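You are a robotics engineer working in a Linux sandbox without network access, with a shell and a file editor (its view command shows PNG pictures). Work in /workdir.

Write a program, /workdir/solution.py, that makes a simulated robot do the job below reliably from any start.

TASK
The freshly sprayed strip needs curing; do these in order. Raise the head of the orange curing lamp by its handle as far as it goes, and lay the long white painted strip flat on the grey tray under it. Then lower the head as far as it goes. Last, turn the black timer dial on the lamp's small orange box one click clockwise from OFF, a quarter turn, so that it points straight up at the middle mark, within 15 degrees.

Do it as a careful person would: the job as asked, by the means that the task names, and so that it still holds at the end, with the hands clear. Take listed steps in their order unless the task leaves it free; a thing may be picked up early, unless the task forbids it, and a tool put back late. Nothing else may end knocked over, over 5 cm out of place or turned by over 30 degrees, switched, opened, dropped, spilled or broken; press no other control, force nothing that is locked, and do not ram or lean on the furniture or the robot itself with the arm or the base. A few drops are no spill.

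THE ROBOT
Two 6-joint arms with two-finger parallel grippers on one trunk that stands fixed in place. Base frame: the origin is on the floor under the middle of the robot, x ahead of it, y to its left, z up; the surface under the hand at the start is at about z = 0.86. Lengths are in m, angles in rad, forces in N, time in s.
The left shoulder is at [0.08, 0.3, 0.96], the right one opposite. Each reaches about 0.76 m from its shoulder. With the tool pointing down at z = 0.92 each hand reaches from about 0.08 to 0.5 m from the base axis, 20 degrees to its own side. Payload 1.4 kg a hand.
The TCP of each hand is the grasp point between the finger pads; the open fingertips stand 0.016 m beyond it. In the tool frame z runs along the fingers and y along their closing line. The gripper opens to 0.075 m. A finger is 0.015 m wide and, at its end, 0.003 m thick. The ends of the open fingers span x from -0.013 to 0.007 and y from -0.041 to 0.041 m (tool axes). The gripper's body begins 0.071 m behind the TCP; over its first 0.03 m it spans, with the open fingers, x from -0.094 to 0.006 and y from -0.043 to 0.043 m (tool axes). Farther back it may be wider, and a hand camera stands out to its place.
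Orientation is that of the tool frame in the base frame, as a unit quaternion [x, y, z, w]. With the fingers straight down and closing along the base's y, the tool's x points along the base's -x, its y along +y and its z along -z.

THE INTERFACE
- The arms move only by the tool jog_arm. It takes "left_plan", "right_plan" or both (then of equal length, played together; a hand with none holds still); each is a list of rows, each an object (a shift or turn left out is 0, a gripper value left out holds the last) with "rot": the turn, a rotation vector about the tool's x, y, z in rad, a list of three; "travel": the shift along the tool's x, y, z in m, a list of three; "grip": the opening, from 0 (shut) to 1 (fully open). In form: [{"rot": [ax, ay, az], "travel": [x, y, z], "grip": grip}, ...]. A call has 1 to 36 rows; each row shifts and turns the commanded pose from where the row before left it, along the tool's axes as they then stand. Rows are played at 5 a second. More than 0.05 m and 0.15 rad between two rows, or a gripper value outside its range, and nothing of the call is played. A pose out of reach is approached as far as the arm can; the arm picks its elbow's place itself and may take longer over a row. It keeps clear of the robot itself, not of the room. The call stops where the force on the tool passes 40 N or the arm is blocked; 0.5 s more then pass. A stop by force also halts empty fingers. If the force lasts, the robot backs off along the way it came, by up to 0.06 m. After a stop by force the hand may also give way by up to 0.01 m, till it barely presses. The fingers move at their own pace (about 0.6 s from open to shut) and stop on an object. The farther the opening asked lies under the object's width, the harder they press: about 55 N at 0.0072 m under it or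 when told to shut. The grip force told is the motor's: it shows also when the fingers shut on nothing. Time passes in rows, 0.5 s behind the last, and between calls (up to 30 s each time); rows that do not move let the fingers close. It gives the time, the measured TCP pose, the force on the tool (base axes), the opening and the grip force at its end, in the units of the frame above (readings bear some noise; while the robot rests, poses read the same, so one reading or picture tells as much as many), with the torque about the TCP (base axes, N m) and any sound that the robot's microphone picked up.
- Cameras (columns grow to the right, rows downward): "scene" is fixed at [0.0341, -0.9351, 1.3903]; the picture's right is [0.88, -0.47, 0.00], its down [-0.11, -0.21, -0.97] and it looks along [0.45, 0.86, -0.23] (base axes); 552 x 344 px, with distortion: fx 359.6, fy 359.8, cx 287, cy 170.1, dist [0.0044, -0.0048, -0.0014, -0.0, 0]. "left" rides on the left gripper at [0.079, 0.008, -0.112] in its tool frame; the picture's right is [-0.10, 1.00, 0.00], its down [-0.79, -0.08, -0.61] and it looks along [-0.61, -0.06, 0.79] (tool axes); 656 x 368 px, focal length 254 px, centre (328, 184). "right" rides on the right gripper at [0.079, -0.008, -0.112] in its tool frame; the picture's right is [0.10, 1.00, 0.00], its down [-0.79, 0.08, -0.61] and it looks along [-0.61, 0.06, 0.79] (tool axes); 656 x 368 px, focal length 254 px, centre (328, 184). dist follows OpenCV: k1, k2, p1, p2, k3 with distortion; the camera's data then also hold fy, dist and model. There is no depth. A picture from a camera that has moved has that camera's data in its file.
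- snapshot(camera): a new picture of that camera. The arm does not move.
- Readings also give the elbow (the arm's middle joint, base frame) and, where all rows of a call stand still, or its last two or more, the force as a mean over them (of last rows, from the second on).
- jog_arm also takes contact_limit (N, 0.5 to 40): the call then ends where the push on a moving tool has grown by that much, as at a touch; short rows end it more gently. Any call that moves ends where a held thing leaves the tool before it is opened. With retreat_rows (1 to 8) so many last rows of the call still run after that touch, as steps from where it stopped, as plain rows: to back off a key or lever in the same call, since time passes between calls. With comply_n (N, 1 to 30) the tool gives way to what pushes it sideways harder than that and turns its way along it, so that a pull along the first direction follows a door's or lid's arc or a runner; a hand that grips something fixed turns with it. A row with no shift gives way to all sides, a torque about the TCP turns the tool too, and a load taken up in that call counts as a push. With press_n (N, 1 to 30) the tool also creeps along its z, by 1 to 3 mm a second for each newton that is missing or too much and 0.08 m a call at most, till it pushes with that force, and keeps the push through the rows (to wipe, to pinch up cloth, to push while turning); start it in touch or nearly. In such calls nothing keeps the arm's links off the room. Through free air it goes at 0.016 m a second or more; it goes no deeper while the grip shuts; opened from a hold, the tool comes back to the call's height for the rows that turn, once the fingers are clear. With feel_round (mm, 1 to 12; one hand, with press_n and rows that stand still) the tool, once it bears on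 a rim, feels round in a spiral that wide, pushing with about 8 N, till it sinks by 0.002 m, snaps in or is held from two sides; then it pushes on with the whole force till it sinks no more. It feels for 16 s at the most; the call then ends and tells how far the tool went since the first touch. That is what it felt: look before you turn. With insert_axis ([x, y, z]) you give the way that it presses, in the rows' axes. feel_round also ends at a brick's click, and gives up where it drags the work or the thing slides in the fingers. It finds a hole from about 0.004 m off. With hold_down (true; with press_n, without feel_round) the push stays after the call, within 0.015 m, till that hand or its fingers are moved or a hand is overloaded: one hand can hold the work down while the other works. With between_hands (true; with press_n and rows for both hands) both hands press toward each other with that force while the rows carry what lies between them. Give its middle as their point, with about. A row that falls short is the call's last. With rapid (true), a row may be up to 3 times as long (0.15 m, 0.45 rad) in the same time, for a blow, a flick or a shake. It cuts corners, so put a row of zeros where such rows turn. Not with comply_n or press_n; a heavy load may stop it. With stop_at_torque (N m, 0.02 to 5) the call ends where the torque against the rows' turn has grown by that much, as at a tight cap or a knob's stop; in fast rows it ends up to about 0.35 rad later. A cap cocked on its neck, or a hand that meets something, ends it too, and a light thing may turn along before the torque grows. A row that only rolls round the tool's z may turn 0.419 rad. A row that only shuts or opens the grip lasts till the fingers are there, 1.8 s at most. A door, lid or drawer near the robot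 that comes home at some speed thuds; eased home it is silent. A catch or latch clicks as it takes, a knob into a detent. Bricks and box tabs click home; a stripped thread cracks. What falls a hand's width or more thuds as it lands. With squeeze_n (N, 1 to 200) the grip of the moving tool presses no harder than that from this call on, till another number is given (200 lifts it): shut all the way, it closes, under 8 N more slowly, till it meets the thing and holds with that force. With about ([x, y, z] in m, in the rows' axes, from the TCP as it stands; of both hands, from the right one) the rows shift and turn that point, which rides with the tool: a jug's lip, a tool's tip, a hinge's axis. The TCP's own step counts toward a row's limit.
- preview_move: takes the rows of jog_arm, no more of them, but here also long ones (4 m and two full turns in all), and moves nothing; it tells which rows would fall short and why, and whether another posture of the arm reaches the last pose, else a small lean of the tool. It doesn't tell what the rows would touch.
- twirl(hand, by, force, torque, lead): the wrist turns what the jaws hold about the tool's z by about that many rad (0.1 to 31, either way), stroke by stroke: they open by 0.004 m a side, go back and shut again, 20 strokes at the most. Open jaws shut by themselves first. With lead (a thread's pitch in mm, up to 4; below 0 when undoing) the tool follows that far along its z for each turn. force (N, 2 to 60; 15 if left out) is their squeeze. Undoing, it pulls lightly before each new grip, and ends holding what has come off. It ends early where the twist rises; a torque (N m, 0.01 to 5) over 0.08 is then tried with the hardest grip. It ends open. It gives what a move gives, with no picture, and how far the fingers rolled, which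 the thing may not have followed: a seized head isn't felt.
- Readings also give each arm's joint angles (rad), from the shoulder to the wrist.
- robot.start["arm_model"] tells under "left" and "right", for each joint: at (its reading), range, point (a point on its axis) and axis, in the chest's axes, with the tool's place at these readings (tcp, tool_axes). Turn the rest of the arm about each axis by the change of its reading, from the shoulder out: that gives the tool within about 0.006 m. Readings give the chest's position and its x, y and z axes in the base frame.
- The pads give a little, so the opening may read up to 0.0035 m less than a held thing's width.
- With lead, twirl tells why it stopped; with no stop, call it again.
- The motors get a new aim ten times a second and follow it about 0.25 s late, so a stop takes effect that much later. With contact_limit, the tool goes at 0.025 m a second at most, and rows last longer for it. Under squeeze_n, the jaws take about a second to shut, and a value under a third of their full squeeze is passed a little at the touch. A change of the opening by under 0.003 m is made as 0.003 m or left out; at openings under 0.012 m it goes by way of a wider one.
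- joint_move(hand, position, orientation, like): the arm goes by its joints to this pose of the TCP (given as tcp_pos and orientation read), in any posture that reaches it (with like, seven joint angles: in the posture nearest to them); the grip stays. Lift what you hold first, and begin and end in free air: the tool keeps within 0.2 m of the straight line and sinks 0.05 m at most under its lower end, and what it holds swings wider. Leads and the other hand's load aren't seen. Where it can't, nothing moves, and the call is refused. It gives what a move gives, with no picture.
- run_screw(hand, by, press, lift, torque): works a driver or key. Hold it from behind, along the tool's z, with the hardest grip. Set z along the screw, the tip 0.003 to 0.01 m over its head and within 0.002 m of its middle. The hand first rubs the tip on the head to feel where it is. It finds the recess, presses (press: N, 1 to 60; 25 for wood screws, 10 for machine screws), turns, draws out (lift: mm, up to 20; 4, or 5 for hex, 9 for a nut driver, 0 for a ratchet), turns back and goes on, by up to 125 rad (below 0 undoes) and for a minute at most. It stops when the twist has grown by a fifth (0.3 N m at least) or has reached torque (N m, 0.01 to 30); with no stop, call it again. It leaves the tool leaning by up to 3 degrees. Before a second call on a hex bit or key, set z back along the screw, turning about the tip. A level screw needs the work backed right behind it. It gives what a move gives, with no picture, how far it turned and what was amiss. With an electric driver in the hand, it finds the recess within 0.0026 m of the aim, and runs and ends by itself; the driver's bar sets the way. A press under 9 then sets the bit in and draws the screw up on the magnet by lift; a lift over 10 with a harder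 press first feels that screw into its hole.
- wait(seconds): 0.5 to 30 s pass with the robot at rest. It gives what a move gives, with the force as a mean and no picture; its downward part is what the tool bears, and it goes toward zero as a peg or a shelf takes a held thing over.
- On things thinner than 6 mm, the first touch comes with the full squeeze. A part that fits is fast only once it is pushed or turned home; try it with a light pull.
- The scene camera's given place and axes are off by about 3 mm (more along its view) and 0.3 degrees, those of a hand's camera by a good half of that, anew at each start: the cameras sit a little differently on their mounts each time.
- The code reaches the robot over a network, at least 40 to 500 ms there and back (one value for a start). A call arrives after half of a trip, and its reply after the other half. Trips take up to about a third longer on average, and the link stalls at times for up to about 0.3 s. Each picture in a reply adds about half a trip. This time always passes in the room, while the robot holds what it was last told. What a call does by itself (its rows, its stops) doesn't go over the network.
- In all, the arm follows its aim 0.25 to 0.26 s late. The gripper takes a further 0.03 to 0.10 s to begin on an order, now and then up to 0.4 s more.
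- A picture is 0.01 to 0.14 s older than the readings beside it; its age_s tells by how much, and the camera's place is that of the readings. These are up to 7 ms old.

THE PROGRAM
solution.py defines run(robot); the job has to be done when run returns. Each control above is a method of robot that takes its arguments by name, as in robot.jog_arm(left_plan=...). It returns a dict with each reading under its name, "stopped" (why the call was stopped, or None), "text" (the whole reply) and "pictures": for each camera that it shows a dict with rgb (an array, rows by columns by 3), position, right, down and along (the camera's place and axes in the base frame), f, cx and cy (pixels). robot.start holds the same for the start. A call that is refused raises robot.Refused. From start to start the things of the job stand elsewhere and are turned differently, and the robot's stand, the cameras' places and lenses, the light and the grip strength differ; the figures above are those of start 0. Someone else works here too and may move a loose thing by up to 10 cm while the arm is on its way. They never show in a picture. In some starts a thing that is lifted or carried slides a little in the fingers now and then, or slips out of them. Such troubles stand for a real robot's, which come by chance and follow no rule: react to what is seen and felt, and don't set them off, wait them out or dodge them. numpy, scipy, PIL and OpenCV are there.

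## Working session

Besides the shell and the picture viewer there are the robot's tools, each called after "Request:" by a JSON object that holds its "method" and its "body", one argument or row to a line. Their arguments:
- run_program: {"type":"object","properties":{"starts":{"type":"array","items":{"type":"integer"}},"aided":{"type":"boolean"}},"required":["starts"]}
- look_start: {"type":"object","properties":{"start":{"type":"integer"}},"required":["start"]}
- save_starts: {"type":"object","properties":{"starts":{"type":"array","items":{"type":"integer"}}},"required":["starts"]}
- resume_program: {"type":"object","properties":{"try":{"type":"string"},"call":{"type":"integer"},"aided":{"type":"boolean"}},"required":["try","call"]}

Start 0 reads:
time_s: 0.0
left_tcp_pos: [0.3981, 0.3012, 0.8864]
left_orientation: [-0.001, 1.0, -0.002, 0.003]
left_contact_force: [0.3, 0.1, -0.4]
left_wrist_torque: [0.02, 0.01, 0.02]
left_grip_width: 0.075
left_gripper_force: 0.0
left_joint angles: [-0.005, 0.464, 0.0, 1.623, 1.047, 1.566, -0.003]
left_elbow: [0.1981, 0.3009, 1.1962]
right_tcp_pos: [0.3997, -0.3005, 0.8852]
right_orientation: [-0.003, 1.0, -0.001, 0.006]
right_contact_force: [-0.8, -0.3, -0.3]
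right_wrist_torque: [-0.01, -0.03, -0.02]
right_grip_width: 0.075
right_gripper_force: 0.0
right_joint angles: [0.0, 0.464, 0.0, 1.627, 1.038, 1.573, -0.005]
right_elbow: [0.1979, -0.3001, 1.196]
chest position: [-0.0001, -0.0001, 0.96]
chest axes: [[1.0, 0.0, 0.0], [0.0, 1.0, 0.0], [0.0, 0.0, 1.0]]
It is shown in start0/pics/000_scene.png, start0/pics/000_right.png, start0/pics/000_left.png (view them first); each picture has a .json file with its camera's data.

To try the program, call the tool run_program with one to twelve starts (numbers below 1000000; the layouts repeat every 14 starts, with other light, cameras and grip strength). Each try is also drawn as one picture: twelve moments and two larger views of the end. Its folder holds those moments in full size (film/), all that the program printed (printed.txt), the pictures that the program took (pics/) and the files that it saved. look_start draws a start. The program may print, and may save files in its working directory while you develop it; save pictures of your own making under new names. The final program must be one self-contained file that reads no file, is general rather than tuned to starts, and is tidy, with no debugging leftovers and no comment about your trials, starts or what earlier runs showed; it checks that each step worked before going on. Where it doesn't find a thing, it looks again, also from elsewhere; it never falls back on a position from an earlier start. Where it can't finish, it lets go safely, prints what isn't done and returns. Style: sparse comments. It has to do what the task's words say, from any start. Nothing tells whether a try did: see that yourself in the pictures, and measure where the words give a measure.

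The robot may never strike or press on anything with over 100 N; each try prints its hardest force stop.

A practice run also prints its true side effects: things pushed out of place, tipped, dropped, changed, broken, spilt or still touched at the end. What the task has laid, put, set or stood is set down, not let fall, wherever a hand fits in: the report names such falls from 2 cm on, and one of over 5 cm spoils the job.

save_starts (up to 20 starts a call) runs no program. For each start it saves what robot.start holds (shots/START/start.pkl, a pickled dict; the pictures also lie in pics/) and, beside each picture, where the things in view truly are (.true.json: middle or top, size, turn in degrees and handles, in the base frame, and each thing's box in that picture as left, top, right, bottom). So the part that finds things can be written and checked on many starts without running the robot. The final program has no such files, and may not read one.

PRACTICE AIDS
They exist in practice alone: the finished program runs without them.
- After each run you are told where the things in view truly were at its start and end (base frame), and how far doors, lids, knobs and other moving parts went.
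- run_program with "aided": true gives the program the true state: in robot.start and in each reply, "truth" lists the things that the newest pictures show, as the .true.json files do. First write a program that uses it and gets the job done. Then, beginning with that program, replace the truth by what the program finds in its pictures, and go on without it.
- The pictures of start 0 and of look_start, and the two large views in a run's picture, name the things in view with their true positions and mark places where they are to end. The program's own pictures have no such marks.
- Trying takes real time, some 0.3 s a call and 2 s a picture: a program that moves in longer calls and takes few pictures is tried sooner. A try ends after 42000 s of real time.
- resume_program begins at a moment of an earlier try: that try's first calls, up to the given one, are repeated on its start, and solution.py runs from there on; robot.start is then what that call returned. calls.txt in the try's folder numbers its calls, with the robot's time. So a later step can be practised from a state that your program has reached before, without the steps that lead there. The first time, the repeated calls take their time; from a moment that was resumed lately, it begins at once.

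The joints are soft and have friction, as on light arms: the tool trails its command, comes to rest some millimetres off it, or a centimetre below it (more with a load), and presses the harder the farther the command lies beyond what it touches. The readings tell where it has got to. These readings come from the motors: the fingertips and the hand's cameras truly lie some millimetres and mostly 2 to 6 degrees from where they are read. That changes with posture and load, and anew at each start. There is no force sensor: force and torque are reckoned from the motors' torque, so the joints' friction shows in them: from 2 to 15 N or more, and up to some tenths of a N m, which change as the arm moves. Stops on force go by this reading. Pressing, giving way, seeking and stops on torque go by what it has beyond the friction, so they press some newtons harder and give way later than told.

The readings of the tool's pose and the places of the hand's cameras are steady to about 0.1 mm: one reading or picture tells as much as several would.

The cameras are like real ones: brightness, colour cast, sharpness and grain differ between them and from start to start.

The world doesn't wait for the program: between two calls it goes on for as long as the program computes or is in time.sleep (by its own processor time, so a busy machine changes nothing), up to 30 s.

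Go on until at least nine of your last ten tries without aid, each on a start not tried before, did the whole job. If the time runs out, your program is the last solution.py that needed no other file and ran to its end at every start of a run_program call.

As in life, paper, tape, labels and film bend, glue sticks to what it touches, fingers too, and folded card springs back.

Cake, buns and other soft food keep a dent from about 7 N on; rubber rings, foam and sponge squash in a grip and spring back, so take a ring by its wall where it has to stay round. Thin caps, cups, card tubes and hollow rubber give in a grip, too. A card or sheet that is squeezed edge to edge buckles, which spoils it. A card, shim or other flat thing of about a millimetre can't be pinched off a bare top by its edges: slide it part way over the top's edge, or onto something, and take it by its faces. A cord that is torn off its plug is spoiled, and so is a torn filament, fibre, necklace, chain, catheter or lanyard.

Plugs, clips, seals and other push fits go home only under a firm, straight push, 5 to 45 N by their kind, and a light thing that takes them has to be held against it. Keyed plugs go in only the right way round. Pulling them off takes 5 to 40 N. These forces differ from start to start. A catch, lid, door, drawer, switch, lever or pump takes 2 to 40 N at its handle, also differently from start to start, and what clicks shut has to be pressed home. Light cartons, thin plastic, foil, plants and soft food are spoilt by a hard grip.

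```bash
cd /workdir; ls -laR . | head -50; cat start0/pics/*.json; nproc; python3 -V; python3 -c "import cv2, scipy, numpy; print(cv2.__version__, scipy.__version__, numpy.__version__)"
```

```text
.:
total 16
drwxr-xr-x  4 agent agent 4096 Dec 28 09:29 .
drwxr-xr-x 22 root  root  4096 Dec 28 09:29 ..
drwxr-xr-x  2 agent agent 4096 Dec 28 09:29 pics
drwxr-xr-x  3 agent agent 4096 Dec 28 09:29 start0

./pics:
total 8
drwxr-xr-x 2 agent agent 4096 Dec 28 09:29 .
drwxr-xr-x 4 agent agent 4096 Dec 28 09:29 ..

./start0:
total 12
drwxr-xr-x 3 agent agent 4096 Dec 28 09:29 .
drwxr-xr-x 4 agent agent 4096 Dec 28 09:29 ..
drwxr-xr-x 2 agent agent 4096 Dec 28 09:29 pics

./start0/pics:
total 860
drwxr-xr-x 2 agent agent   4096 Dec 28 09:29 .
drwxr-xr-x 3 agent agent   4096 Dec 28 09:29 ..
-rw-r--r-- 1 agent agent    199 Jan  1  1970 000_left.json
-rw-r--r-- 1 agent agent 295931 Jan  1  1970 000_left.png
-rw-r--r-- 1 agent agent    200 Jan  1  1970 000_right.json
-rw-r--r-- 1 agent agent 245362 Jan  1  1970 000_right.png
-rw-r--r-- 1 agent agent    275 Jan  1  1970 000_scene.json
-rw-r--r-- 1 agent agent 314724 Jan  1  1970 000_scene.png
{"position": [0.3186, 0.3091, 0.9982], "right": [0.0966, 0.9953, -0.0059], "down": [0.7842, -0.0725, 0.6163], "along": [0.613, -0.0642, -0.7875], "f": 254.1, "cx": 328.0, "cy": 184.0, "age_s": 0.021}{"position": [0.3192, -0.3092, 0.9973], "right": [-0.1032, 0.9947, -0.0031], "down": [0.7794, 0.0827, 0.6211], "along": [0.6181, 0.0617, -0.7837], "f": 254.1, "cx": 328.0, "cy": 184.0, "age_s": 0.044}{"position": [0.0341, -0.9351, 1.3903], "right": [0.884, -0.4674, 0.0], "down": [-0.1085, -0.2052, -0.9727], "along": [0.4547, 0.8599, -0.2321], "f": 359.6, "cx": 287.0, "cy": 170.1, "fy": 359.8, "dist": [0.0044, -0.0048, -0.0014, -0.0, 0], "model": "radial",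 "age_s": 0.019}2
Python 3.13.15
4.12.0 1.16.1 2.3.5
```

View /workdir/start0/pics/000_scene.png

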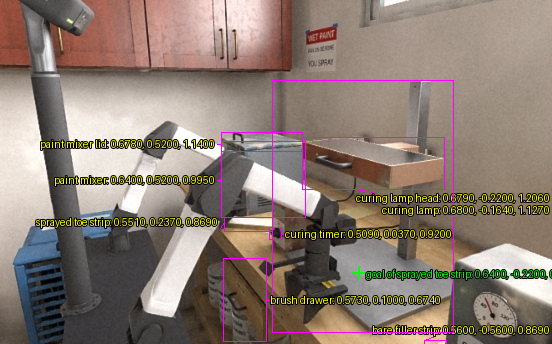

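View /workdir/start0/pics/000_right.png

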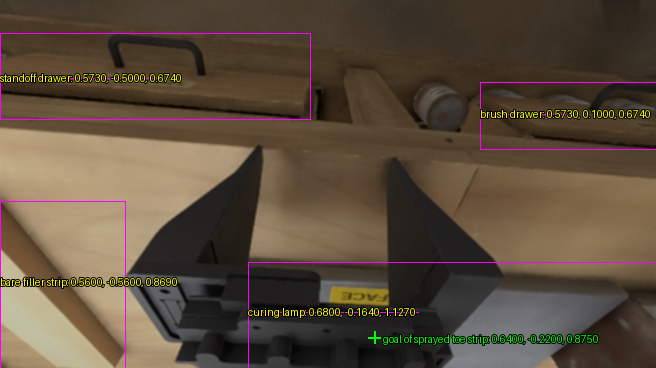

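View /workdir/start0/pics/000_left.png

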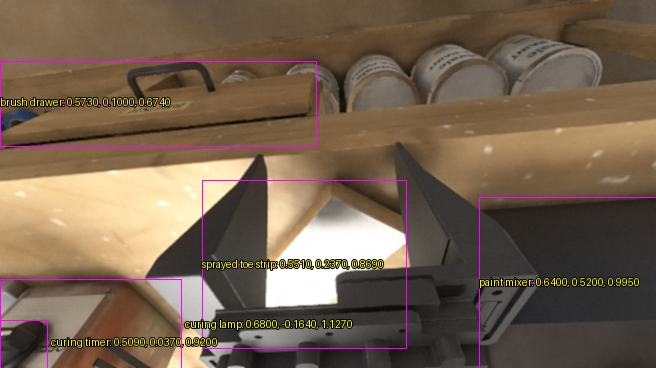

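Request:
{"method": "save_starts", "body": {
  "starts": [0,1,2,3,4,5,6,7,8,9,10,11,12,13]
}}

```text
shots/0: start.pkl, pics/000_scene.true.json, pics/000_right.true.json, pics/000_left.true.json
shots/1: start.pkl, pics/000_scene.true.json, pics/000_right.true.json, pics/000_left.true.json
shots/2: start.pkl, pics/000_scene.true.json, pics/000_right.true.json, pics/000_left.true.json
shots/3: start.pkl, pics/000_scene.true.json, pics/000_right.true.json, pics/000_left.true.json
shots/4: start.pkl, pics/000_scene.true.json, pics/000_right.true.json, pics/000_left.true.json
shots/5: start.pkl, pics/000_scene.true.json, pics/000_right.true.json, pics/000_left.true.json
shots/6: start.pkl, pics/000_scene.true.json, pics/000_right.true.json, pics/000_left.true.json
shots/7: start.pkl, pics/000_scene.true.json, pics/000_right.true.json, pics/000_left.true.json
shots/8: start.pkl, pics/000_scene.true.json, pics/000_right.true.json, pics/000_left.true.json
shots/9: start.pkl, pics/000_scene.true.json, pics/000_right.true.json, pics/000_left.true.json
shots/10: start.pkl, pics/000_scene.true.json, pics/000_right.true.json, pics/000_left.true.json
shots/11: start.pkl, pics/000_scene.true.json, pics/000_right.true.json, pics/000_left.true.json
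shots/12: start.pkl, pics/000_scene.true.json, pics/000_right.true.json, pics/000_left.true.json
shots/13: start.pkl, pics/000_scene.true.json, pics/000_right.true.json, pics/000_left.true.json
```

```bash
cd /workdir; ls -R shots/0; for f in shots/0/pics/*.true.json; do echo $f; cat $f; echo; done; python3 -c "
import pickle
d=pickle.load(open('shots/0/start.pkl','rb'))
for k,v in d.items():
    if k=='pictures':
        for c,p in v.items(): print(c,{a:(b if a!='rgb' else b.shape) for a,b in p.items()})
    else: print(k,v)
"
```

```text
shots/0:
pics
start.pkl

shots/0/pics:
000_left.json
000_left.png
000_left.true.json
000_right.json
000_right.png
000_right.true.json
000_scene.json
000_scene.png
000_scene.true.json
shots/0/pics/000_left.true.json
{"time_s": 0.0, "things": [{"name": "curing lamp head", "centre": [0.679, -0.22, 1.206], "handles": [[0.525, -0.22, 1.2]], "moves": "slides", "axis": [0.0, 0.0, -1.0], "now": 0.055, "shut_open": [0.0, 0.1]}, {"name": "sprayed toe strip", "centre": [0.551, 0.237, 0.869], "size": [0.28, 0.066, 0.019], "yaw": 140.0, "tilt": 0, "foot_top_z": [0.86, 0.879], "box": [202, 180, 406, 348]}, {"name": "curing tray", "top": [0.64, -0.22, 0.875], "size": [0.34, 0.16], "yaw": -90.0}, {"name": "curing timer", "centre": [0.509, 0.037, 0.92], "handles": [[0.503, 0.037, 0.92]], "moves": "turns", "axis": [1.0, 0.0, 0.0], "pivot": [0.52, 0.037, 0.92], "now": -0.0, "shut_open": [0.0, 180.0], "box": [0, 320, 47, 368]}, {"name": "bare filler strip", "centre": [0.56, -0.56, 0.869], "size": [0.28, 0.066, 0.019], "yaw": -180.0, "tilt": 0, "foot_top_z": [0.86, 0.879]}, {"name": "curing lamp", "centre": [0.68, -0.164, 1.127], "size": [0.512, 0.34, 0.535], "yaw": -90.0, "tilt": 0, "foot_top_z": [0.86, 1.395], "box": [0, 279, 181, 368]}, {"name": "paint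 mixer", "centre": [0.64, 0.52, 0.995], "size": [0.3, 0.36, 0.27], "yaw": -90.0, "tilt": 0, "foot_top_z": [0.86, 1.13], "box": [479, 197, 656, 368]}, {"name": "standoff drawer", "centre": [0.573, -0.5, 0.674], "handles": [[0.374, -0.5, 0.672]], "moves": "slides", "axis": [-1.0, 0.0, 0.0], "now": 0.0, "shut_open": [0.0, 0.32]}, {"name": "brush drawer", "centre": [0.573, 0.1, 0.674], "handles": [[0.374, 0.1, 0.672]], "moves": "slides", "axis": [-1.0, 0.0, 0.0], "now": 0.0, "shut_open": [0.0, 0.32], "box": [0, 61, 316, 146]}, {"name": "paint mixer lid", "centre": [0.678, 0.52, 1.14], "handles": [[0.57, 0.52, 1.178]], "moves": "turns", "axis": [0.0, 1.0, 0.0], "pivot": [0.822, 0.52, 1.139], "now": -0.0, "shut_open": [0.0, 100.0]}]}
shots/0/pics/000_right.true.json
{"time_s": 0.0, "things": [{"name": "curing lamp head", "centre": [0.679, -0.22, 1.206], "handles": [[0.525, -0.22, 1.2]], "moves": "slides", "axis": [0.0, 0.0, -1.0], "now": 0.055, "shut_open": [0.0, 0.1]}, {"name": "sprayed toe strip", "centre": [0.551, 0.237, 0.869], "size": [0.28, 0.066, 0.019], "yaw": 140.0, "tilt": 0, "foot_top_z": [0.86, 0.879]}, {"name": "curing tray", "top": [0.64, -0.22, 0.875], "size": [0.34, 0.16], "yaw": -90.0}, {"name": "curing timer", "centre": [0.509, 0.037, 0.92], "handles": [[0.503, 0.037, 0.92]], "moves": "turns", "axis": [1.0, 0.0, 0.0], "pivot": [0.52, 0.037, 0.92], "now": -0.0, "shut_open": [0.0, 180.0]}, {"name": "bare filler strip", "centre": [0.56, -0.56, 0.869], "size": [0.28, 0.066, 0.019], "yaw": -180.0, "tilt": 0, "foot_top_z": [0.86, 0.879], "box": [0, 201, 125, 368]}, {"name": "curing lamp", "centre": [0.68, -0.164, 1.127], "size": [0.512, 0.34, 0.535], "yaw": -90.0, "tilt": 0, "foot_top_z": [0.86, 1.395], "box": [248, 262, 656, 368]}, {"name": "paint mixer", "centre":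 [0.64, 0.52, 0.995], "size": [0.3, 0.36, 0.27], "yaw": -90.0, "tilt": 0, "foot_top_z": [0.86, 1.13]}, {"name": "standoff drawer", "centre": [0.573, -0.5, 0.674], "handles": [[0.374, -0.5, 0.672]], "moves": "slides", "axis": [-1.0, 0.0, 0.0], "now": 0.0, "shut_open": [0.0, 0.32], "box": [0, 33, 310, 119]}, {"name": "brush drawer", "centre": [0.573, 0.1, 0.674], "handles": [[0.374, 0.1, 0.672]], "moves": "slides", "axis": [-1.0, 0.0, 0.0], "now": 0.0, "shut_open": [0.0, 0.32], "box": [480, 82, 656, 149]}, {"name": "paint mixer lid", "centre": [0.678, 0.52, 1.14], "handles": [[0.57, 0.52, 1.178]], "moves": "turns", "axis": [0.0, 1.0, 0.0], "pivot": [0.822, 0.52, 1.139], "now": -0.0, "shut_open": [0.0, 100.0]}]}
shots/0/pics/000_scene.true.json
{"time_s": 0.0, "things": [{"name": "curing lamp head", "centre": [0.679, -0.22, 1.206], "handles": [[0.525, -0.22, 1.2]], "moves": "slides", "axis": [0.0, 0.0, -1.0], "now": 0.055, "shut_open": [0.0, 0.1], "box": [302, 137, 444, 189]}, {"name": "sprayed toe strip", "centre": [0.551, 0.237, 0.869], "size": [0.28, 0.066, 0.019], "yaw": 140.0, "tilt": 0, "foot_top_z": [0.86, 0.879], "box": [224, 217, 272, 231]}, {"name": "curing tray", "top": [0.64, -0.22, 0.875], "size": [0.34, 0.16], "yaw": -90.0}, {"name": "curing timer", "centre": [0.509, 0.037, 0.92], "handles": [[0.503, 0.037, 0.92]], "moves": "turns", "axis": [1.0, 0.0, 0.0], "pivot": [0.52, 0.037, 0.92], "now": -0.0, "shut_open": [0.0, 180.0], "box": [269, 227, 281, 239]}, {"name": "bare filler strip", "centre": [0.56, -0.56, 0.869], "size": [0.28, 0.066, 0.019], "yaw": -180.0, "tilt": 0, "foot_top_z": [0.86, 0.879], "box": [424, 340, 446, 351]}, {"name": "curing lamp", "centre": [0.68, -0.164, 1.127], "size": [0.512, 0.34, 0.535], "yaw": -90.0, "tilt": 0, "foot_top_z": [0.86,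 1.395], "box": [272, 80, 453, 332]}, {"name": "paint mixer", "centre": [0.64, 0.52, 0.995], "size": [0.3, 0.36, 0.27], "yaw": -90.0, "tilt": 0, "foot_top_z": [0.86, 1.13], "box": [221, 141, 305, 217]}, {"name": "standoff drawer", "centre": [0.573, -0.5, 0.674], "handles": [[0.374, -0.5, 0.672]], "moves": "slides", "axis": [-1.0, 0.0, 0.0], "now": 0.0, "shut_open": [0.0, 0.32]}, {"name": "brush drawer", "centre": [0.573, 0.1, 0.674], "handles": [[0.374, 0.1, 0.672]], "moves": "slides", "axis": [-1.0, 0.0, 0.0], "now": 0.0, "shut_open": [0.0, 0.32], "box": [223, 258, 266, 341]}, {"name": "paint mixer lid", "centre": [0.678, 0.52, 1.14], "handles": [[0.57, 0.52, 1.178]], "moves": "turns", "axis": [0.0, 1.0, 0.0], "pivot": [0.822, 0.52, 1.139], "now": -0.0, "shut_open": [0.0, 100.0], "box": [221, 132, 302, 151]}]}
stopped None
text time_s: 0.0
left_tcp_pos: [0.3981, 0.3012, 0.8864]
left_orientation: [-0.001, 1.0, -0.002, 0.003]
left_contact_force: [0.3, 0.1, -0.4]
left_wrist_torque: [0.02, 0.01, 0.02]
left_grip_width: 0.075
left_gripper_force: 0.0
left_joint angles: [-0.005, 0.464, 0.0, 1.623, 1.047, 1.566, -0.003]
left_elbow: [0.1981, 0.3009, 1.1962]
right_tcp_pos: [0.3997, -0.3005, 0.8852]
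right_orientation: [-0.003, 1.0, -0.001, 0.006]
right_contact_force: [-0.8, -0.3, -0.3]
right_wrist_torque: [-0.01, -0.03, -0.02]
right_grip_width: 0.075
right_gripper_force: 0.0
right_joint angles: [0.0, 0.464, 0.0, 1.627, 1.038, 1.573, -0.005]
right_elbow: [0.1979, -0.3001, 1.196]
chest position: [-0.0001, -0.0001, 0.96]
chest axes: [[1.0, 0.0, 0.0], [0.0, 1.0, 0.0], [0.0, 0.0, 1.0]]
time_s 0.0
left_tcp_pos [0.3981, 0.3012, 0.8864]
left_orientation [-0.001, 1.0, -0.002, 0.003]
left_contact_force [0.3, 0.1, -0.4]
left_wrist_torque [0.02, 0.01, 0.02]
left_grip_width 0.075
left_gripper_force 0.0
left_joint angles [-0.005, 0.464, 0.0, 1.623, 1.047, 1.566, -0.003]
left_elbow [0.1981, 0.3009, 1.1962]
right_tcp_pos [0.3997, -0.3005, 0.8852]
right_orientation [-0.003, 1.0, -0.001, 0.006]
right_contact_force [-0.8, -0.3, -0.3]
right_wrist_torque [-0.01, -0.03, -0.02]
right_grip_width 0.075
right_gripper_force 0.0
right_joint angles [0.0, 0.464, 0.0, 1.627, 1.038, 1.573, -0.005]
right_elbow [0.1979, -0.3001, 1.196]
chest position [-0.0001, -0.0001, 0.96]
chest axes [[1.0, 0.0, 0.0], [0.0, 1.0, 0.0], [0.0, 0.0, 1.0]]
scene {'position': array([ 0.0341, -0.9351,  1.3903]), 'right': array([ 0.884 , -0.4674,  0.    ]), 'down': array([-0.1085, -0.2052, -0.9727]), 'along': array([ 0.4547,  0.8599, -0.2321]), 'f': 359.6, 'cx': 287.0, 'cy': 170.1, 'fy': 359.8, 'dist': array([ 0.0044, -0.0048, -0.0014, -0.    ,  0.    ]), 'model': 'radial', 'age_s': 0.019, 'rgb': (344, 552, 3)}
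right {'position': array([ 0.3192, -0.3092,  0.9973]), 'right': array([-0.1032,  0.9947, -0.0031]), 'down': array([0.7794, 0.0827, 0.6211]), 'along': array([ 0.6181,  0.0617, -0.7837]), 'f': 254.1, 'cx': 328.0, 'cy': 184.0, 'age_s': 0.044, 'rgb': (368, 656, 3)}
left {'position': array([0.3186, 0.3091, 0.9982]), 'right': array([ 0.0966,  0.9953, -0.0059]), 'down': array([ 0.7842, -0.0725,  0.6163]), 'along': array([ 0.613 , -0.0642, -0.7875]), 'f': 254.1, 'cx': 328.0, 'cy': 184.0, 'age_s': 0.021, 'rgb': (368, 656, 3)}
arm_model {'left': {'at': [-0.00576, 0.46443, 0.0, 1.62385, 1.04807, 1.56469, -0.00419], 'range': [[-2.58309, 3.01942], [-1.53589, 2.05949], [0.0, 0.0], [0.03491, 3.05433], [-1.53589, 1.53589], [0.03491, 3.10669], [-2.05949, 2.05949]], 'point': [[0.06, 0.3, -0.0409], [0.08, 0.3001, 0.0], [0.08, 0.3001, 0.0], [0.1982, 0.3008, 0.236], [0.4408, 0.3022, 0.167], [0.4807, 0.3024, 0.0932], [0.4414, 0.302, 0.0577]], 'axis': [[0.0, 0.0, -1.0], [-0.0057, 1.0, 0.0], [0.0, 0.0, 0.0], [-0.0057, 1.0, 0.0], [-0.0057, 1.0, 0.0], [1.0, 0.0057, 0.0053], [-0.0053, 0.006, 1.0]], 'slides': [False, False, False, False, False, False, False], 'tcp': [0.3981, 0.3011, -0.0735], 'tool_axes': [[-1.0, -0.0016, -0.0053], [-0.0015, 1.0, -0.006], [0.0053, -0.006, -1.0]]}, 'right': {'at': [0.00035, 0.46478, 0.0, 1.62665, 1.03795, 1.57254, -0.00576], 'range': [[-2.58309, 3.01942], [-1.53589, 2.05949], [0.0, 0.0], [0.03491, 3.05433], [-1.53589, 1.53589], [0.03491, 3.10669], [-2.05949, 2.05949]], 'point': [[0.06, -0.3, -0.0409], [0.08, -0.3, 0.0], [0.08, -0.3, 0.0], [0.1983, -0.2999, 0.236], [0.4407, -0.2998, 0.1662], [0.4811, -0.2998, 0.0927], [0.4421, -0.2999, 0.0569]], 'axis': [[0.0, 0.0, 1.0], [-0.0004, 1.0, 0.0], [0.0, 0.0, 0.0], [-0.0004, 1.0, 0.0], [-0.0004, 1.0, 0.0], [-0.9999, -0.0004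, -0.0124], [0.0124, -0.0017, -0.9999]], 'slides': [False, False, False, False, False, False, False], 'tcp': [0.3997, -0.3004, -0.0746], 'tool_axes': [[-0.9999, -0.0062, -0.0124], [-0.0062, 1.0, -0.0018], [0.0124, -0.0017, -0.9999]]}}
```

```bash
cd /workdir; python3 -c "
import json,pickle
import numpy as np
for s in range(14):
    t=json.load(open(f'shots/{s}/pics/000_scene.true.json'))
    d=pickle.load(open(f'shots/{s}/start.pkl','rb'))
    print('==',s, d['left_tcp_pos'],d['right_tcp_pos'],d['chest position'], d['pictures']['scene']['position'],d['pictures']['scene']['along'],d['pictures']['scene']['f'],d['pictures']['left']['f'])
    for th in t['things']:
        if 'drawer' in th['name'] or 'lid' in th['name']: continue
        print('   ',{k:v for k,v in th.items() if k not in('moves','box','tilt')})
"
python3 -c "
from PIL import Image
W=Image.new('RGB',(552*3,344*5))
for s in range(14):
    W.paste(Image.open(f'/workdir/shots/{s}/pics/000_scene.png'),((s%3)*552,(s//3)*344))
W.save('/workdir/m_scene.png')
"
```

```text
== 0 [0.3981, 0.3012, 0.8864] [0.3997, -0.3005, 0.8852] [-0.0001, -0.0001, 0.96] [ 0.0341 -0.9351  1.3903] [ 0.4547  0.8599 -0.2321] 359.6 254.1
    {'name': 'curing lamp head', 'centre': [0.679, -0.22, 1.206], 'handles': [[0.525, -0.22, 1.2]], 'axis': [0.0, 0.0, -1.0], 'now': 0.055, 'shut_open': [0.0, 0.1]}
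    {'name': 'sprayed toe strip', 'centre': [0.551, 0.237, 0.869], 'size': [0.28, 0.066, 0.019], 'yaw': 140.0, 'foot_top_z': [0.86, 0.879]}
    {'name': 'curing tray', 'top': [0.64, -0.22, 0.875], 'size': [0.34, 0.16], 'yaw': -90.0}
    {'name': 'curing timer', 'centre': [0.509, 0.037, 0.92], 'handles': [[0.503, 0.037, 0.92]], 'axis': [1.0, 0.0, 0.0], 'pivot': [0.52, 0.037, 0.92], 'now': -0.0, 'shut_open': [0.0, 180.0]}
    {'name': 'bare filler strip', 'centre': [0.56, -0.56, 0.869], 'size': [0.28, 0.066, 0.019], 'yaw': -180.0, 'foot_top_z': [0.86, 0.879]}
    {'name': 'curing lamp', 'centre': [0.68, -0.164, 1.127], 'size': [0.512, 0.34, 0.535], 'yaw': -90.0, 'foot_top_z': [0.86, 1.395]}
    {'name': 'paint mixer', 'centre': [0.64, 0.52, 0.995], 'size': [0.3, 0.36, 0.27], 'yaw': -90.0, 'foot_top_z': [0.86, 1.13]}
== 1 [0.3059, 0.2984, 0.8863] [0.3983, -0.2995, 0.8851] [-0.0001, -0.0, 0.9599] [-0.1806 -1.235   1.4992] [ 0.3959  0.8835 -0.2502] 477.1 254.1
    {'name': 'curing lamp head', 'centre': [0.629, -0.22, 1.206], 'handles': [[0.475, -0.22, 1.2]], 'axis': [0.0, 0.0, -1.0], 'now': 0.055, 'shut_open': [0.0, 0.1]}
    {'name': 'sprayed toe strip', 'centre': [0.485, 0.24, 0.869], 'size': [0.28, 0.066, 0.019], 'yaw': -177.0, 'foot_top_z': [0.86, 0.879]}
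    {'name': 'curing tray', 'top': [0.59, -0.22, 0.875], 'size': [0.34, 0.16], 'yaw': -90.0}
    {'name': 'curing timer', 'centre': [0.459, 0.037, 0.92], 'handles': [[0.453, 0.037, 0.92]], 'axis': [1.0, 0.0, 0.0], 'pivot': [0.47, 0.037, 0.92], 'now': -0.0, 'shut_open': [0.0, 180.0]}
    {'name': 'bare filler strip', 'centre': [0.51, -0.56, 0.869], 'size': [0.28, 0.066, 0.019], 'yaw': -180.0, 'foot_top_z': [0.86, 0.879]}
    {'name': 'curing lamp', 'centre': [0.63, -0.164, 1.127], 'size': [0.512, 0.34, 0.535], 'yaw': -90.0, 'foot_top_z': [0.86, 1.395]}
    {'name': 'paint mixer', 'centre': [0.59, 0.52, 0.995], 'size': [0.3, 0.36, 0.27], 'yaw': -90.0, 'foot_top_z': [0.86, 1.13]}
    {'name': 'booth fan switch', 'centre': [0.379, -0.713, 1.025], 'handles': [[0.373, -0.713, 1.025]], 'axis': [1.0, 0.0, 0.0], 'pivot': [0.39, -0.713, 1.025], 'now': 0.0, 'shut_open': [0.0, 90.0]}
== 2 [0.3971, 0.2973, 0.8844] [0.3976, -0.2998, 0.8842] [-0.0001, -0.0001, 0.9598] [-0.3845 -2.0257  1.6607] [ 0.372   0.8995 -0.2294] 477.1 254.1
    {'name': 'curing lamp head', 'centre': [0.729, -0.17, 1.206], 'handles': [[0.575, -0.17, 1.2]], 'axis': [0.0, 0.0, -1.0], 'now': 0.055, 'shut_open': [0.0, 0.1]}
    {'name': 'sprayed toe strip', 'centre': [0.6, 0.257, 0.869], 'size': [0.28, 0.066, 0.019], 'yaw': -10.0, 'foot_top_z': [0.86, 0.879]}
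    {'name': 'curing tray', 'top': [0.69, -0.17, 0.875], 'size': [0.34, 0.16], 'yaw': -90.0}
    {'name': 'curing timer', 'centre': [0.559, 0.087, 0.92], 'handles': [[0.553, 0.087, 0.92]], 'axis': [1.0, 0.0, 0.0], 'pivot': [0.57, 0.087, 0.92], 'now': -0.0, 'shut_open': [0.0, 180.0]}
    {'name': 'bare filler strip', 'centre': [0.61, -0.51, 0.869], 'size': [0.28, 0.066, 0.019], 'yaw': -180.0, 'foot_top_z': [0.86, 0.879]}
    {'name': 'spray button', 'centre': [0.485, -0.663, 0.93], 'handles': [[0.481, -0.663, 0.93]], 'axis': [1.0, 0.0, 0.0], 'now': -0.0, 'shut_open': [0.0, 0.004]}
    {'name': 'booth fan switch', 'centre': [0.479, -0.663, 1.025], 'handles': [[0.473, -0.663, 1.025]], 'axis': [1.0, 0.0, 0.0], 'pivot': [0.49, -0.663, 1.025], 'now': 0.0, 'shut_open': [0.0, 90.0]}
    {'name': 'curing lamp', 'centre': [0.73, -0.114, 1.127], 'size': [0.512, 0.34, 0.535], 'yaw': -90.0, 'foot_top_z': [0.86, 1.395]}
    {'name': 'paint mixer', 'centre': [0.69, 0.57, 0.995], 'size': [0.3, 0.36, 0.27], 'yaw': -90.0, 'foot_top_z': [0.86, 1.13]}
== 3 [0.3983, 0.3011, 0.8866] [0.3982, -0.3001, 0.8854] [-0.0, 0.0001, 0.9601] [-0.0052 -0.926   1.3424] [ 0.4952  0.8496 -0.1817] 360.2 254.1
    {'name': 'curing lamp head', 'centre': [0.679, -0.22, 1.206], 'handles': [[0.525, -0.22, 1.2]], 'axis': [0.0, 0.0, -1.0], 'now': 0.055, 'shut_open': [0.0, 0.1]}
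    {'name': 'sprayed toe strip', 'centre': [0.532, 0.253, 0.869], 'size': [0.28, 0.066, 0.019], 'yaw': 33.0, 'foot_top_z': [0.86, 0.879]}
    {'name': 'curing tray', 'top': [0.64, -0.22, 0.875], 'size': [0.34, 0.16], 'yaw': -90.0}
    {'name': 'curing timer', 'centre': [0.509, 0.037, 0.92], 'handles': [[0.503, 0.037, 0.92]], 'axis': [1.0, 0.0, 0.0], 'pivot': [0.52, 0.037, 0.92], 'now': -0.0, 'shut_open': [0.0, 180.0]}
    {'name': 'mixer stop button', 'centre': [0.481, 0.43, 0.967], 'handles': [[0.478, 0.43, 0.97]], 'axis': [0.71, 0.0, -0.71], 'now': -0.0, 'shut_open': [0.0, 0.004]}
    {'name': 'bare filler strip', 'centre': [0.56, -0.56, 0.869], 'size': [0.28, 0.066, 0.019], 'yaw': -180.0, 'foot_top_z': [0.86, 0.879]}
    {'name': 'curing lamp', 'centre': [0.68, -0.164, 1.127], 'size': [0.512, 0.34, 0.535], 'yaw': -90.0, 'foot_top_z': [0.86, 1.395]}
    {'name': 'paint mixer', 'centre': [0.64, 0.52, 0.995], 'size': [0.3, 0.36, 0.27], 'yaw': -90.0, 'foot_top_z': [0.86, 1.13]}
    {'name': 'booth fan switch', 'centre': [0.429, -0.713, 1.025], 'handles': [[0.423, -0.713, 1.025]], 'axis': [1.0, 0.0, 0.0], 'pivot': [0.44, -0.713, 1.025], 'now': 0.0, 'shut_open': [0.0, 90.0]}
== 4 [0.3964, 0.2993, 0.886] [0.3973, -0.2982, 0.885] [-0.0002, -0.0001, 0.9599] [-0.0619 -1.6901  1.5091] [ 0.2673  0.9425 -0.2006] 477.1 254.1
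    {'name': 'curing lamp head', 'centre': [0.679, -0.22, 1.206], 'handles': [[0.525, -0.22, 1.2]], 'axis': [0.0, 0.0, -1.0], 'now': 0.055, 'shut_open': [0.0, 0.1]}
    {'name': 'sprayed toe strip', 'centre': [0.573, 0.219, 0.869], 'size': [0.28, 0.066, 0.019], 'yaw': 144.0, 'foot_top_z': [0.86, 0.879]}
    {'name': 'curing tray', 'top': [0.64, -0.22, 0.875], 'size': [0.34, 0.16], 'yaw': -90.0}
    {'name': 'curing timer', 'centre': [0.509, 0.037, 0.92], 'handles': [[0.503, 0.037, 0.92]], 'axis': [1.0, 0.0, 0.0], 'pivot': [0.52, 0.037, 0.92], 'now': -0.0, 'shut_open': [0.0, 180.0]}
    {'name': 'mixer stop button', 'centre': [0.481, 0.43, 0.967], 'handles': [[0.478, 0.43, 0.97]], 'axis': [0.71, 0.0, -0.71], 'now': -0.0, 'shut_open': [0.0, 0.004]}
    {'name': 'bare filler strip', 'centre': [0.56, -0.56, 0.869], 'size': [0.28, 0.066, 0.019], 'yaw': -180.0, 'foot_top_z': [0.86, 0.879]}
    {'name': 'curing lamp', 'centre': [0.68, -0.164, 1.127], 'size': [0.512, 0.34, 0.535], 'yaw': -90.0, 'foot_top_z': [0.86, 1.395]}
    {'name': 'paint mixer', 'centre': [0.64, 0.52, 0.995], 'size': [0.3, 0.36, 0.27], 'yaw': -90.0, 'foot_top_z': [0.86, 1.13]}
    {'name': 'spray button', 'centre': [0.435, -0.713, 0.93], 'handles': [[0.431, -0.713, 0.93]], 'axis': [1.0, 0.0, 0.0], 'now': -0.0, 'shut_open': [0.0, 0.004]}
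    {'name': 'booth fan switch', 'centre': [0.429, -0.713, 1.025], 'handles': [[0.423, -0.713, 1.025]], 'axis': [1.0, 0.0, 0.0], 'pivot': [0.44, -0.713, 1.025], 'now': 0.0, 'shut_open': [0.0, 90.0]}
== 5 [0.3937, 0.2982, 0.8908] [0.3938, -0.3001, 0.8844] [-0.0001, -0.0002, 0.9602] [ 0.4778 -0.9113  1.5875] [-0.0219  0.9052 -0.4243] 406.1 254.1
    {'name': 'curing lamp head', 'centre': [0.729, -0.17, 1.206], 'handles': [[0.575, -0.17, 1.2]], 'axis': [0.0, 0.0, -1.0], 'now': 0.055, 'shut_open': [0.0, 0.1]}
    {'name': 'sprayed toe strip', 'centre': [0.552, 0.29, 0.869], 'size': [0.28, 0.066, 0.019], 'yaw': 15.0, 'foot_top_z': [0.86, 0.879]}
    {'name': 'curing tray', 'top': [0.69, -0.17, 0.875], 'size': [0.34, 0.16], 'yaw': -90.0}
    {'name': 'curing timer', 'centre': [0.559, 0.087, 0.92], 'handles': [[0.553, 0.087, 0.92]], 'axis': [1.0, 0.0, 0.0], 'pivot': [0.57, 0.087, 0.92], 'now': -0.0, 'shut_open': [0.0, 180.0]}
    {'name': 'mixer start button', 'centre': [0.531, 0.55, 0.967], 'handles': [[0.528, 0.55, 0.97]], 'axis': [0.71, 0.0, -0.71], 'now': -0.0, 'shut_open': [0.0, 0.004]}
    {'name': 'bare filler strip', 'centre': [0.61, -0.51, 0.869], 'size': [0.28, 0.066, 0.019], 'yaw': -180.0, 'foot_top_z': [0.86, 0.879]}
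    {'name': 'curing lamp', 'centre': [0.73, -0.114, 1.127], 'size': [0.512, 0.34, 0.535], 'yaw': -90.0, 'foot_top_z': [0.86, 1.395]}
    {'name': 'paint mixer', 'centre': [0.69, 0.57, 0.995], 'size': [0.3, 0.36, 0.27], 'yaw': -90.0, 'foot_top_z': [0.86, 1.13]}
    {'name': 'mix time dial', 'centre': [0.542, 0.67, 0.988], 'handles': [[0.538, 0.67, 0.992]], 'axis': [0.71, 0.0, -0.71], 'pivot': [0.55, 0.67, 0.98], 'now': 60.0, 'shut_open': [0.0, 120.0]}
== 6 [0.3959, 0.2994, 0.8866] [0.3976, -0.2982, 0.885] [-0.0001, -0.0001, 0.9599] [ 0.2221 -0.9439  1.3522] [ 0.2592  0.9426 -0.2105] 331.3 254.1
    {'name': 'curing lamp head', 'centre': [0.679, -0.17, 1.206], 'handles': [[0.525, -0.17, 1.2]], 'axis': [0.0, 0.0, -1.0], 'now': 0.055, 'shut_open': [0.0, 0.1]}
    {'name': 'sprayed toe strip', 'centre': [0.618, 0.284, 0.869], 'size': [0.28, 0.066, 0.019], 'yaw': -163.0, 'foot_top_z': [0.86, 0.879]}
    {'name': 'curing tray', 'top': [0.64, -0.17, 0.875], 'size': [0.34, 0.16], 'yaw': -90.0}
    {'name': 'curing timer', 'centre': [0.509, 0.087, 0.92], 'handles': [[0.503, 0.087, 0.92]], 'axis': [1.0, 0.0, 0.0], 'pivot': [0.52, 0.087, 0.92], 'now': -0.0, 'shut_open': [0.0, 180.0]}
    {'name': 'bare filler strip', 'centre': [0.56, -0.51, 0.869], 'size': [0.28, 0.066, 0.019], 'yaw': -180.0, 'foot_top_z': [0.86, 0.879]}
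    {'name': 'curing lamp', 'centre': [0.68, -0.114, 1.127], 'size': [0.512, 0.34, 0.535], 'yaw': -90.0, 'foot_top_z': [0.86, 1.395]}
    {'name': 'paint mixer', 'centre': [0.64, 0.57, 0.995], 'size': [0.3, 0.36, 0.27], 'yaw': -90.0, 'foot_top_z': [0.86, 1.13]}
== 7 [0.3975, 0.3013, 0.8854] [0.3938, -0.2982, 0.8846] [-0.0001, -0.0, 0.96] [-0.024  -1.2055  1.4882] [ 0.3553  0.8975 -0.2611] 477.1 254.1
    {'name': 'curing lamp head', 'centre': [0.729, -0.17, 1.206], 'handles': [[0.575, -0.17, 1.2]], 'axis': [0.0, 0.0, -1.0], 'now': 0.055, 'shut_open': [0.0, 0.1]}
    {'name': 'sprayed toe strip', 'centre': [0.643, 0.301, 0.869], 'size': [0.28, 0.066, 0.019], 'yaw': 174.0, 'foot_top_z': [0.86, 0.879]}
    {'name': 'curing tray', 'top': [0.69, -0.17, 0.875], 'size': [0.34, 0.16], 'yaw': -90.0}
    {'name': 'curing timer', 'centre': [0.559, 0.087, 0.92], 'handles': [[0.553, 0.087, 0.92]], 'axis': [1.0, 0.0, 0.0], 'pivot': [0.57, 0.087, 0.92], 'now': -0.0, 'shut_open': [0.0, 180.0]}
    {'name': 'bare filler strip', 'centre': [0.61, -0.51, 0.869], 'size': [0.28, 0.066, 0.019], 'yaw': -180.0, 'foot_top_z': [0.86, 0.879]}
    {'name': 'booth fan switch', 'centre': [0.479, -0.663, 1.025], 'handles': [[0.473, -0.663, 1.025]], 'axis': [1.0, 0.0, 0.0], 'pivot': [0.49, -0.663, 1.025], 'now': 0.0, 'shut_open': [0.0, 90.0]}
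    {'name': 'curing lamp', 'centre': [0.73, -0.114, 1.127], 'size': [0.512, 0.34, 0.535], 'yaw': -90.0, 'foot_top_z': [0.86, 1.395]}
    {'name': 'paint mixer', 'centre': [0.69, 0.57, 0.995], 'size': [0.3, 0.36, 0.27], 'yaw': -90.0, 'foot_top_z': [0.86, 1.13]}
== 8 [0.3976, 0.2987, 0.885] [0.3973, -0.2981, 0.8841] [0.0001, 0.0001, 0.96] [-0.2684 -2.0107  1.8615] [ 0.3188  0.8902 -0.3254] 477.1 254.1
    {'name': 'curing lamp head', 'centre': [0.729, -0.17, 1.206], 'handles': [[0.575, -0.17, 1.2]], 'axis': [0.0, 0.0, -1.0], 'now': 0.055, 'shut_open': [0.0, 0.1]}
    {'name': 'sprayed toe strip', 'centre': [0.59, 0.285, 0.869], 'size': [0.28, 0.066, 0.019], 'yaw': -170.0, 'foot_top_z': [0.86, 0.879]}
    {'name': 'curing tray', 'top': [0.69, -0.17, 0.875], 'size': [0.34, 0.16], 'yaw': -90.0}
    {'name': 'curing timer', 'centre': [0.559, 0.087, 0.92], 'handles': [[0.553, 0.087, 0.92]], 'axis': [1.0, 0.0, 0.0], 'pivot': [0.57, 0.087, 0.92], 'now': -0.0, 'shut_open': [0.0, 180.0]}
    {'name': 'bare filler strip', 'centre': [0.61, -0.51, 0.869], 'size': [0.28, 0.066, 0.019], 'yaw': -180.0, 'foot_top_z': [0.86, 0.879]}
    {'name': 'spray button', 'centre': [0.485, -0.663, 0.93], 'handles': [[0.481, -0.663, 0.93]], 'axis': [1.0, 0.0, 0.0], 'now': -0.0, 'shut_open': [0.0, 0.004]}
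    {'name': 'curing lamp', 'centre': [0.73, -0.114, 1.127], 'size': [0.512, 0.34, 0.535], 'yaw': -90.0, 'foot_top_z': [0.86, 1.395]}
    {'name': 'booth fan switch', 'centre': [0.479, -0.663, 1.025], 'handles': [[0.473, -0.663, 1.025]], 'axis': [1.0, 0.0, 0.0], 'pivot': [0.49, -0.663, 1.025], 'now': 0.0, 'shut_open': [0.0, 90.0]}
    {'name': 'paint mixer', 'centre': [0.69, 0.57, 0.995], 'size': [0.3, 0.36, 0.27], 'yaw': -90.0, 'foot_top_z': [0.86, 1.13]}
== 9 [0.3975, 0.3004, 0.8866] [0.3989, -0.3001, 0.8855] [0.0002, -0.0001, 0.9599] [ 0.1416 -0.9352  1.4178] [ 0.2164  0.9367 -0.2753] 340.9 254.1
    {'name': 'curing lamp head', 'centre': [0.629, -0.17, 1.206], 'handles': [[0.475, -0.17, 1.2]], 'axis': [0.0, 0.0, -1.0], 'now': 0.055, 'shut_open': [0.0, 0.1]}
    {'name': 'sprayed toe strip', 'centre': [0.5, 0.274, 0.869], 'size': [0.28, 0.066, 0.019], 'yaw': 35.0, 'foot_top_z': [0.86, 0.879]}
    {'name': 'curing tray', 'top': [0.59, -0.17, 0.875], 'size': [0.34, 0.16], 'yaw': -90.0}
    {'name': 'curing timer', 'centre': [0.459, 0.087, 0.92], 'handles': [[0.453, 0.087, 0.92]], 'axis': [1.0, 0.0, 0.0], 'pivot': [0.47, 0.087, 0.92], 'now': -0.0, 'shut_open': [0.0, 180.0]}
    {'name': 'bare filler strip', 'centre': [0.51, -0.51, 0.869], 'size': [0.28, 0.066, 0.019], 'yaw': -180.0, 'foot_top_z': [0.86, 0.879]}
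    {'name': 'curing lamp', 'centre': [0.63, -0.114, 1.127], 'size': [0.512, 0.34, 0.535], 'yaw': -90.0, 'foot_top_z': [0.86, 1.395]}
    {'name': 'paint mixer', 'centre': [0.59, 0.57, 0.995], 'size': [0.3, 0.36, 0.27], 'yaw': -90.0, 'foot_top_z': [0.86, 1.13]}
== 10 [0.3979, 0.3003, 0.886] [0.3954, -0.2999, 0.8854] [0.0001, 0.0, 0.9599] [-0.099  -1.6697  1.5415] [ 0.2885  0.9316 -0.2211] 477.1 254.1
    {'name': 'curing lamp head', 'centre': [0.679, -0.22, 1.206], 'handles': [[0.525, -0.22, 1.2]], 'axis': [0.0, 0.0, -1.0], 'now': 0.055, 'shut_open': [0.0, 0.1]}
    {'name': 'sprayed toe strip', 'centre': [0.531, 0.24, 0.869], 'size': [0.28, 0.066, 0.019], 'yaw': 147.0, 'foot_top_z': [0.86, 0.879]}
    {'name': 'curing tray', 'top': [0.64, -0.22, 0.875], 'size': [0.34, 0.16], 'yaw': -90.0}
    {'name': 'curing timer', 'centre': [0.509, 0.037, 0.92], 'handles': [[0.503, 0.037, 0.92]], 'axis': [1.0, 0.0, 0.0], 'pivot': [0.52, 0.037, 0.92], 'now': -0.0, 'shut_open': [0.0, 180.0]}
    {'name': 'bare filler strip', 'centre': [0.56, -0.56, 0.869], 'size': [0.28, 0.066, 0.019], 'yaw': -180.0, 'foot_top_z': [0.86, 0.879]}
    {'name': 'curing lamp', 'centre': [0.68, -0.164, 1.127], 'size': [0.512, 0.34, 0.535], 'yaw': -90.0, 'foot_top_z': [0.86, 1.395]}
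    {'name': 'paint mixer', 'centre': [0.64, 0.52, 0.995], 'size': [0.3, 0.36, 0.27], 'yaw': -90.0, 'foot_top_z': [0.86, 1.13]}
    {'name': 'spray button', 'centre': [0.435, -0.713, 0.93], 'handles': [[0.431, -0.713, 0.93]], 'axis': [1.0, 0.0, 0.0], 'now': -0.0, 'shut_open': [0.0, 0.004]}
    {'name': 'booth fan switch', 'centre': [0.429, -0.713, 1.025], 'handles': [[0.423, -0.713, 1.025]], 'axis': [1.0, 0.0, 0.0], 'pivot': [0.44, -0.713, 1.025], 'now': 0.0, 'shut_open': [0.0, 90.0]}
== 11 [0.398, 0.2978, 0.8853] [0.3973, -0.2999, 0.8842] [0.0001, -0.0001, 0.96] [0.2122 0.07   2.1201] [ 0.277  -0.1069 -0.9549] 413.6 254.1
    {'name': 'curing lamp head', 'centre': [0.729, -0.22, 1.206], 'handles': [[0.575, -0.22, 1.2]], 'axis': [0.0, 0.0, -1.0], 'now': 0.055, 'shut_open': [0.0, 0.1]}
    {'name': 'sprayed toe strip', 'centre': [0.687, 0.215, 0.869], 'size': [0.28, 0.066, 0.019], 'yaw': -167.0, 'foot_top_z': [0.86, 0.879]}
    {'name': 'curing tray', 'top': [0.69, -0.22, 0.875], 'size': [0.34, 0.16], 'yaw': -90.0}
    {'name': 'curing timer', 'centre': [0.559, 0.037, 0.92], 'handles': [[0.553, 0.037, 0.92]], 'axis': [1.0, 0.0, 0.0], 'pivot': [0.57, 0.037, 0.92], 'now': -0.0, 'shut_open': [0.0, 180.0]}
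    {'name': 'mixer stop button', 'centre': [0.531, 0.43, 0.967], 'handles': [[0.528, 0.43, 0.97]], 'axis': [0.71, 0.0, -0.71], 'now': -0.0, 'shut_open': [0.0, 0.004]}
    {'name': 'mixer start button', 'centre': [0.531, 0.5, 0.967], 'handles': [[0.528, 0.5, 0.97]], 'axis': [0.71, 0.0, -0.71], 'now': -0.0, 'shut_open': [0.0, 0.004]}
    {'name': 'bare filler strip', 'centre': [0.61, -0.56, 0.869], 'size': [0.28, 0.066, 0.019], 'yaw': -180.0, 'foot_top_z': [0.86, 0.879]}
    {'name': 'mix time dial', 'centre': [0.542, 0.62, 0.988], 'handles': [[0.538, 0.62, 0.992]], 'axis': [0.71, 0.0, -0.71], 'pivot': [0.55, 0.62, 0.98], 'now': 60.0, 'shut_open': [0.0, 120.0]}
    {'name': 'curing lamp', 'centre': [0.73, -0.164, 1.127], 'size': [0.512, 0.34, 0.535], 'yaw': -90.0, 'foot_top_z': [0.86, 1.395]}
    {'name': 'paint mixer', 'centre': [0.69, 0.52, 0.995], 'size': [0.3, 0.36, 0.27], 'yaw': -90.0, 'foot_top_z': [0.86, 1.13]}
    {'name': 'spray button', 'centre': [0.485, -0.713, 0.93], 'handles': [[0.481, -0.713, 0.93]], 'axis': [1.0, 0.0, 0.0], 'now': -0.0, 'shut_open': [0.0, 0.004]}
    {'name': 'booth fan switch', 'centre': [0.479, -0.713, 1.025], 'handles': [[0.473, -0.713, 1.025]], 'axis': [1.0, 0.0, 0.0], 'pivot': [0.49, -0.713, 1.025], 'now': 0.0, 'shut_open': [0.0, 90.0]}
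== 12 [0.399, 0.2975, 0.8854] [0.3978, -0.2989, 0.8843] [-0.0001, 0.0001, 0.96] [ 0.2433 -0.0663  2.1583] [ 0.2051  0.023  -0.9785] 477.1 254.1
    {'name': 'curing lamp head', 'centre': [0.729, -0.22, 1.206], 'handles': [[0.575, -0.22, 1.2]], 'axis': [0.0, 0.0, -1.0], 'now': 0.055, 'shut_open': [0.0, 0.1]}
    {'name': 'sprayed toe strip', 'centre': [0.63, 0.154, 0.869], 'size': [0.28, 0.066, 0.019], 'yaw': -174.0, 'foot_top_z': [0.86, 0.879]}
    {'name': 'curing timer', 'centre': [0.559, 0.037, 0.92], 'handles': [[0.553, 0.037, 0.92]], 'axis': [1.0, 0.0, 0.0], 'pivot': [0.57, 0.037, 0.92], 'now': -0.0, 'shut_open': [0.0, 180.0]}
    {'name': 'mixer stop button', 'centre': [0.531, 0.43, 0.967], 'handles': [[0.528, 0.43, 0.97]], 'axis': [0.71, 0.0, -0.71], 'now': -0.0, 'shut_open': [0.0, 0.004]}
    {'name': 'mixer start button', 'centre': [0.531, 0.5, 0.967], 'handles': [[0.528, 0.5, 0.97]], 'axis': [0.71, 0.0, -0.71], 'now': -0.0, 'shut_open': [0.0, 0.004]}
    {'name': 'bare filler strip', 'centre': [0.61, -0.56, 0.869], 'size': [0.28, 0.066, 0.019], 'yaw': -180.0, 'foot_top_z': [0.86, 0.879]}
    {'name': 'mix time dial', 'centre': [0.542, 0.62, 0.988], 'handles': [[0.538, 0.62, 0.992]], 'axis': [0.71, 0.0, -0.71], 'pivot': [0.55, 0.62, 0.98], 'now': 60.0, 'shut_open': [0.0, 120.0]}
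    {'name': 'curing lamp', 'centre': [0.73, -0.164, 1.127], 'size': [0.512, 0.34, 0.535], 'yaw': -90.0, 'foot_top_z': [0.86, 1.395]}
    {'name': 'paint mixer', 'centre': [0.69, 0.52, 0.995], 'size': [0.3, 0.36, 0.27], 'yaw': -90.0, 'foot_top_z': [0.86, 1.13]}
    {'name': 'spray button', 'centre': [0.485, -0.713, 0.93], 'handles': [[0.481, -0.713, 0.93]], 'axis': [1.0, 0.0, 0.0], 'now': -0.0, 'shut_open': [0.0, 0.004]}
    {'name': 'booth fan switch', 'centre': [0.479, -0.713, 1.025], 'handles': [[0.473, -0.713, 1.025]], 'axis': [1.0, 0.0, 0.0], 'pivot': [0.49, -0.713, 1.025], 'now': 0.0, 'shut_open': [0.0, 90.0]}
== 13 [0.3981, 0.3011, 0.8861] [0.3953, -0.3002, 0.8853] [-0.0001, -0.0, 0.9601] [-0.0214 -1.291   1.4242] [ 0.3182  0.9274 -0.1968] 477.1 254.1
    {'name': 'curing lamp head', 'centre': [0.679, -0.22, 1.206], 'handles': [[0.525, -0.22, 1.2]], 'axis': [0.0, 0.0, -1.0], 'now': 0.055, 'shut_open': [0.0, 0.1]}
    {'name': 'sprayed toe strip', 'centre': [0.563, 0.224, 0.869], 'size': [0.28, 0.066, 0.019], 'yaw': 38.0, 'foot_top_z': [0.86, 0.879]}
    {'name': 'curing tray', 'top': [0.64, -0.22, 0.875], 'size': [0.34, 0.16], 'yaw': -90.0}
    {'name': 'curing timer', 'centre': [0.509, 0.037, 0.92], 'handles': [[0.503, 0.037, 0.92]], 'axis': [1.0, 0.0, 0.0], 'pivot': [0.52, 0.037, 0.92], 'now': -0.0, 'shut_open': [0.0, 180.0]}
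    {'name': 'bare filler strip', 'centre': [0.56, -0.56, 0.869], 'size': [0.28, 0.066, 0.019], 'yaw': -180.0, 'foot_top_z': [0.86, 0.879]}
    {'name': 'curing lamp', 'centre': [0.68, -0.164, 1.127], 'size': [0.512, 0.34, 0.535], 'yaw': -90.0, 'foot_top_z': [0.86, 1.395]}
    {'name': 'paint mixer', 'centre': [0.64, 0.52, 0.995], 'size': [0.3, 0.36, 0.27], 'yaw': -90.0, 'foot_top_z': [0.86, 1.13]}
    {'name': 'mix time dial', 'centre': [0.492, 0.62, 0.988], 'handles': [[0.488, 0.62, 0.992]], 'axis': [0.71, 0.0, -0.71], 'pivot': [0.5, 0.62, 0.98], 'now': 60.0, 'shut_open': [0.0, 120.0]}
    {'name': 'booth fan switch', 'centre': [0.429, -0.713, 1.025], 'handles': [[0.423, -0.713, 1.025]], 'axis': [1.0, 0.0, 0.0], 'pivot': [0.44, -0.713, 1.025], 'now': 0.0, 'shut_open': [0.0, 90.0]}
```

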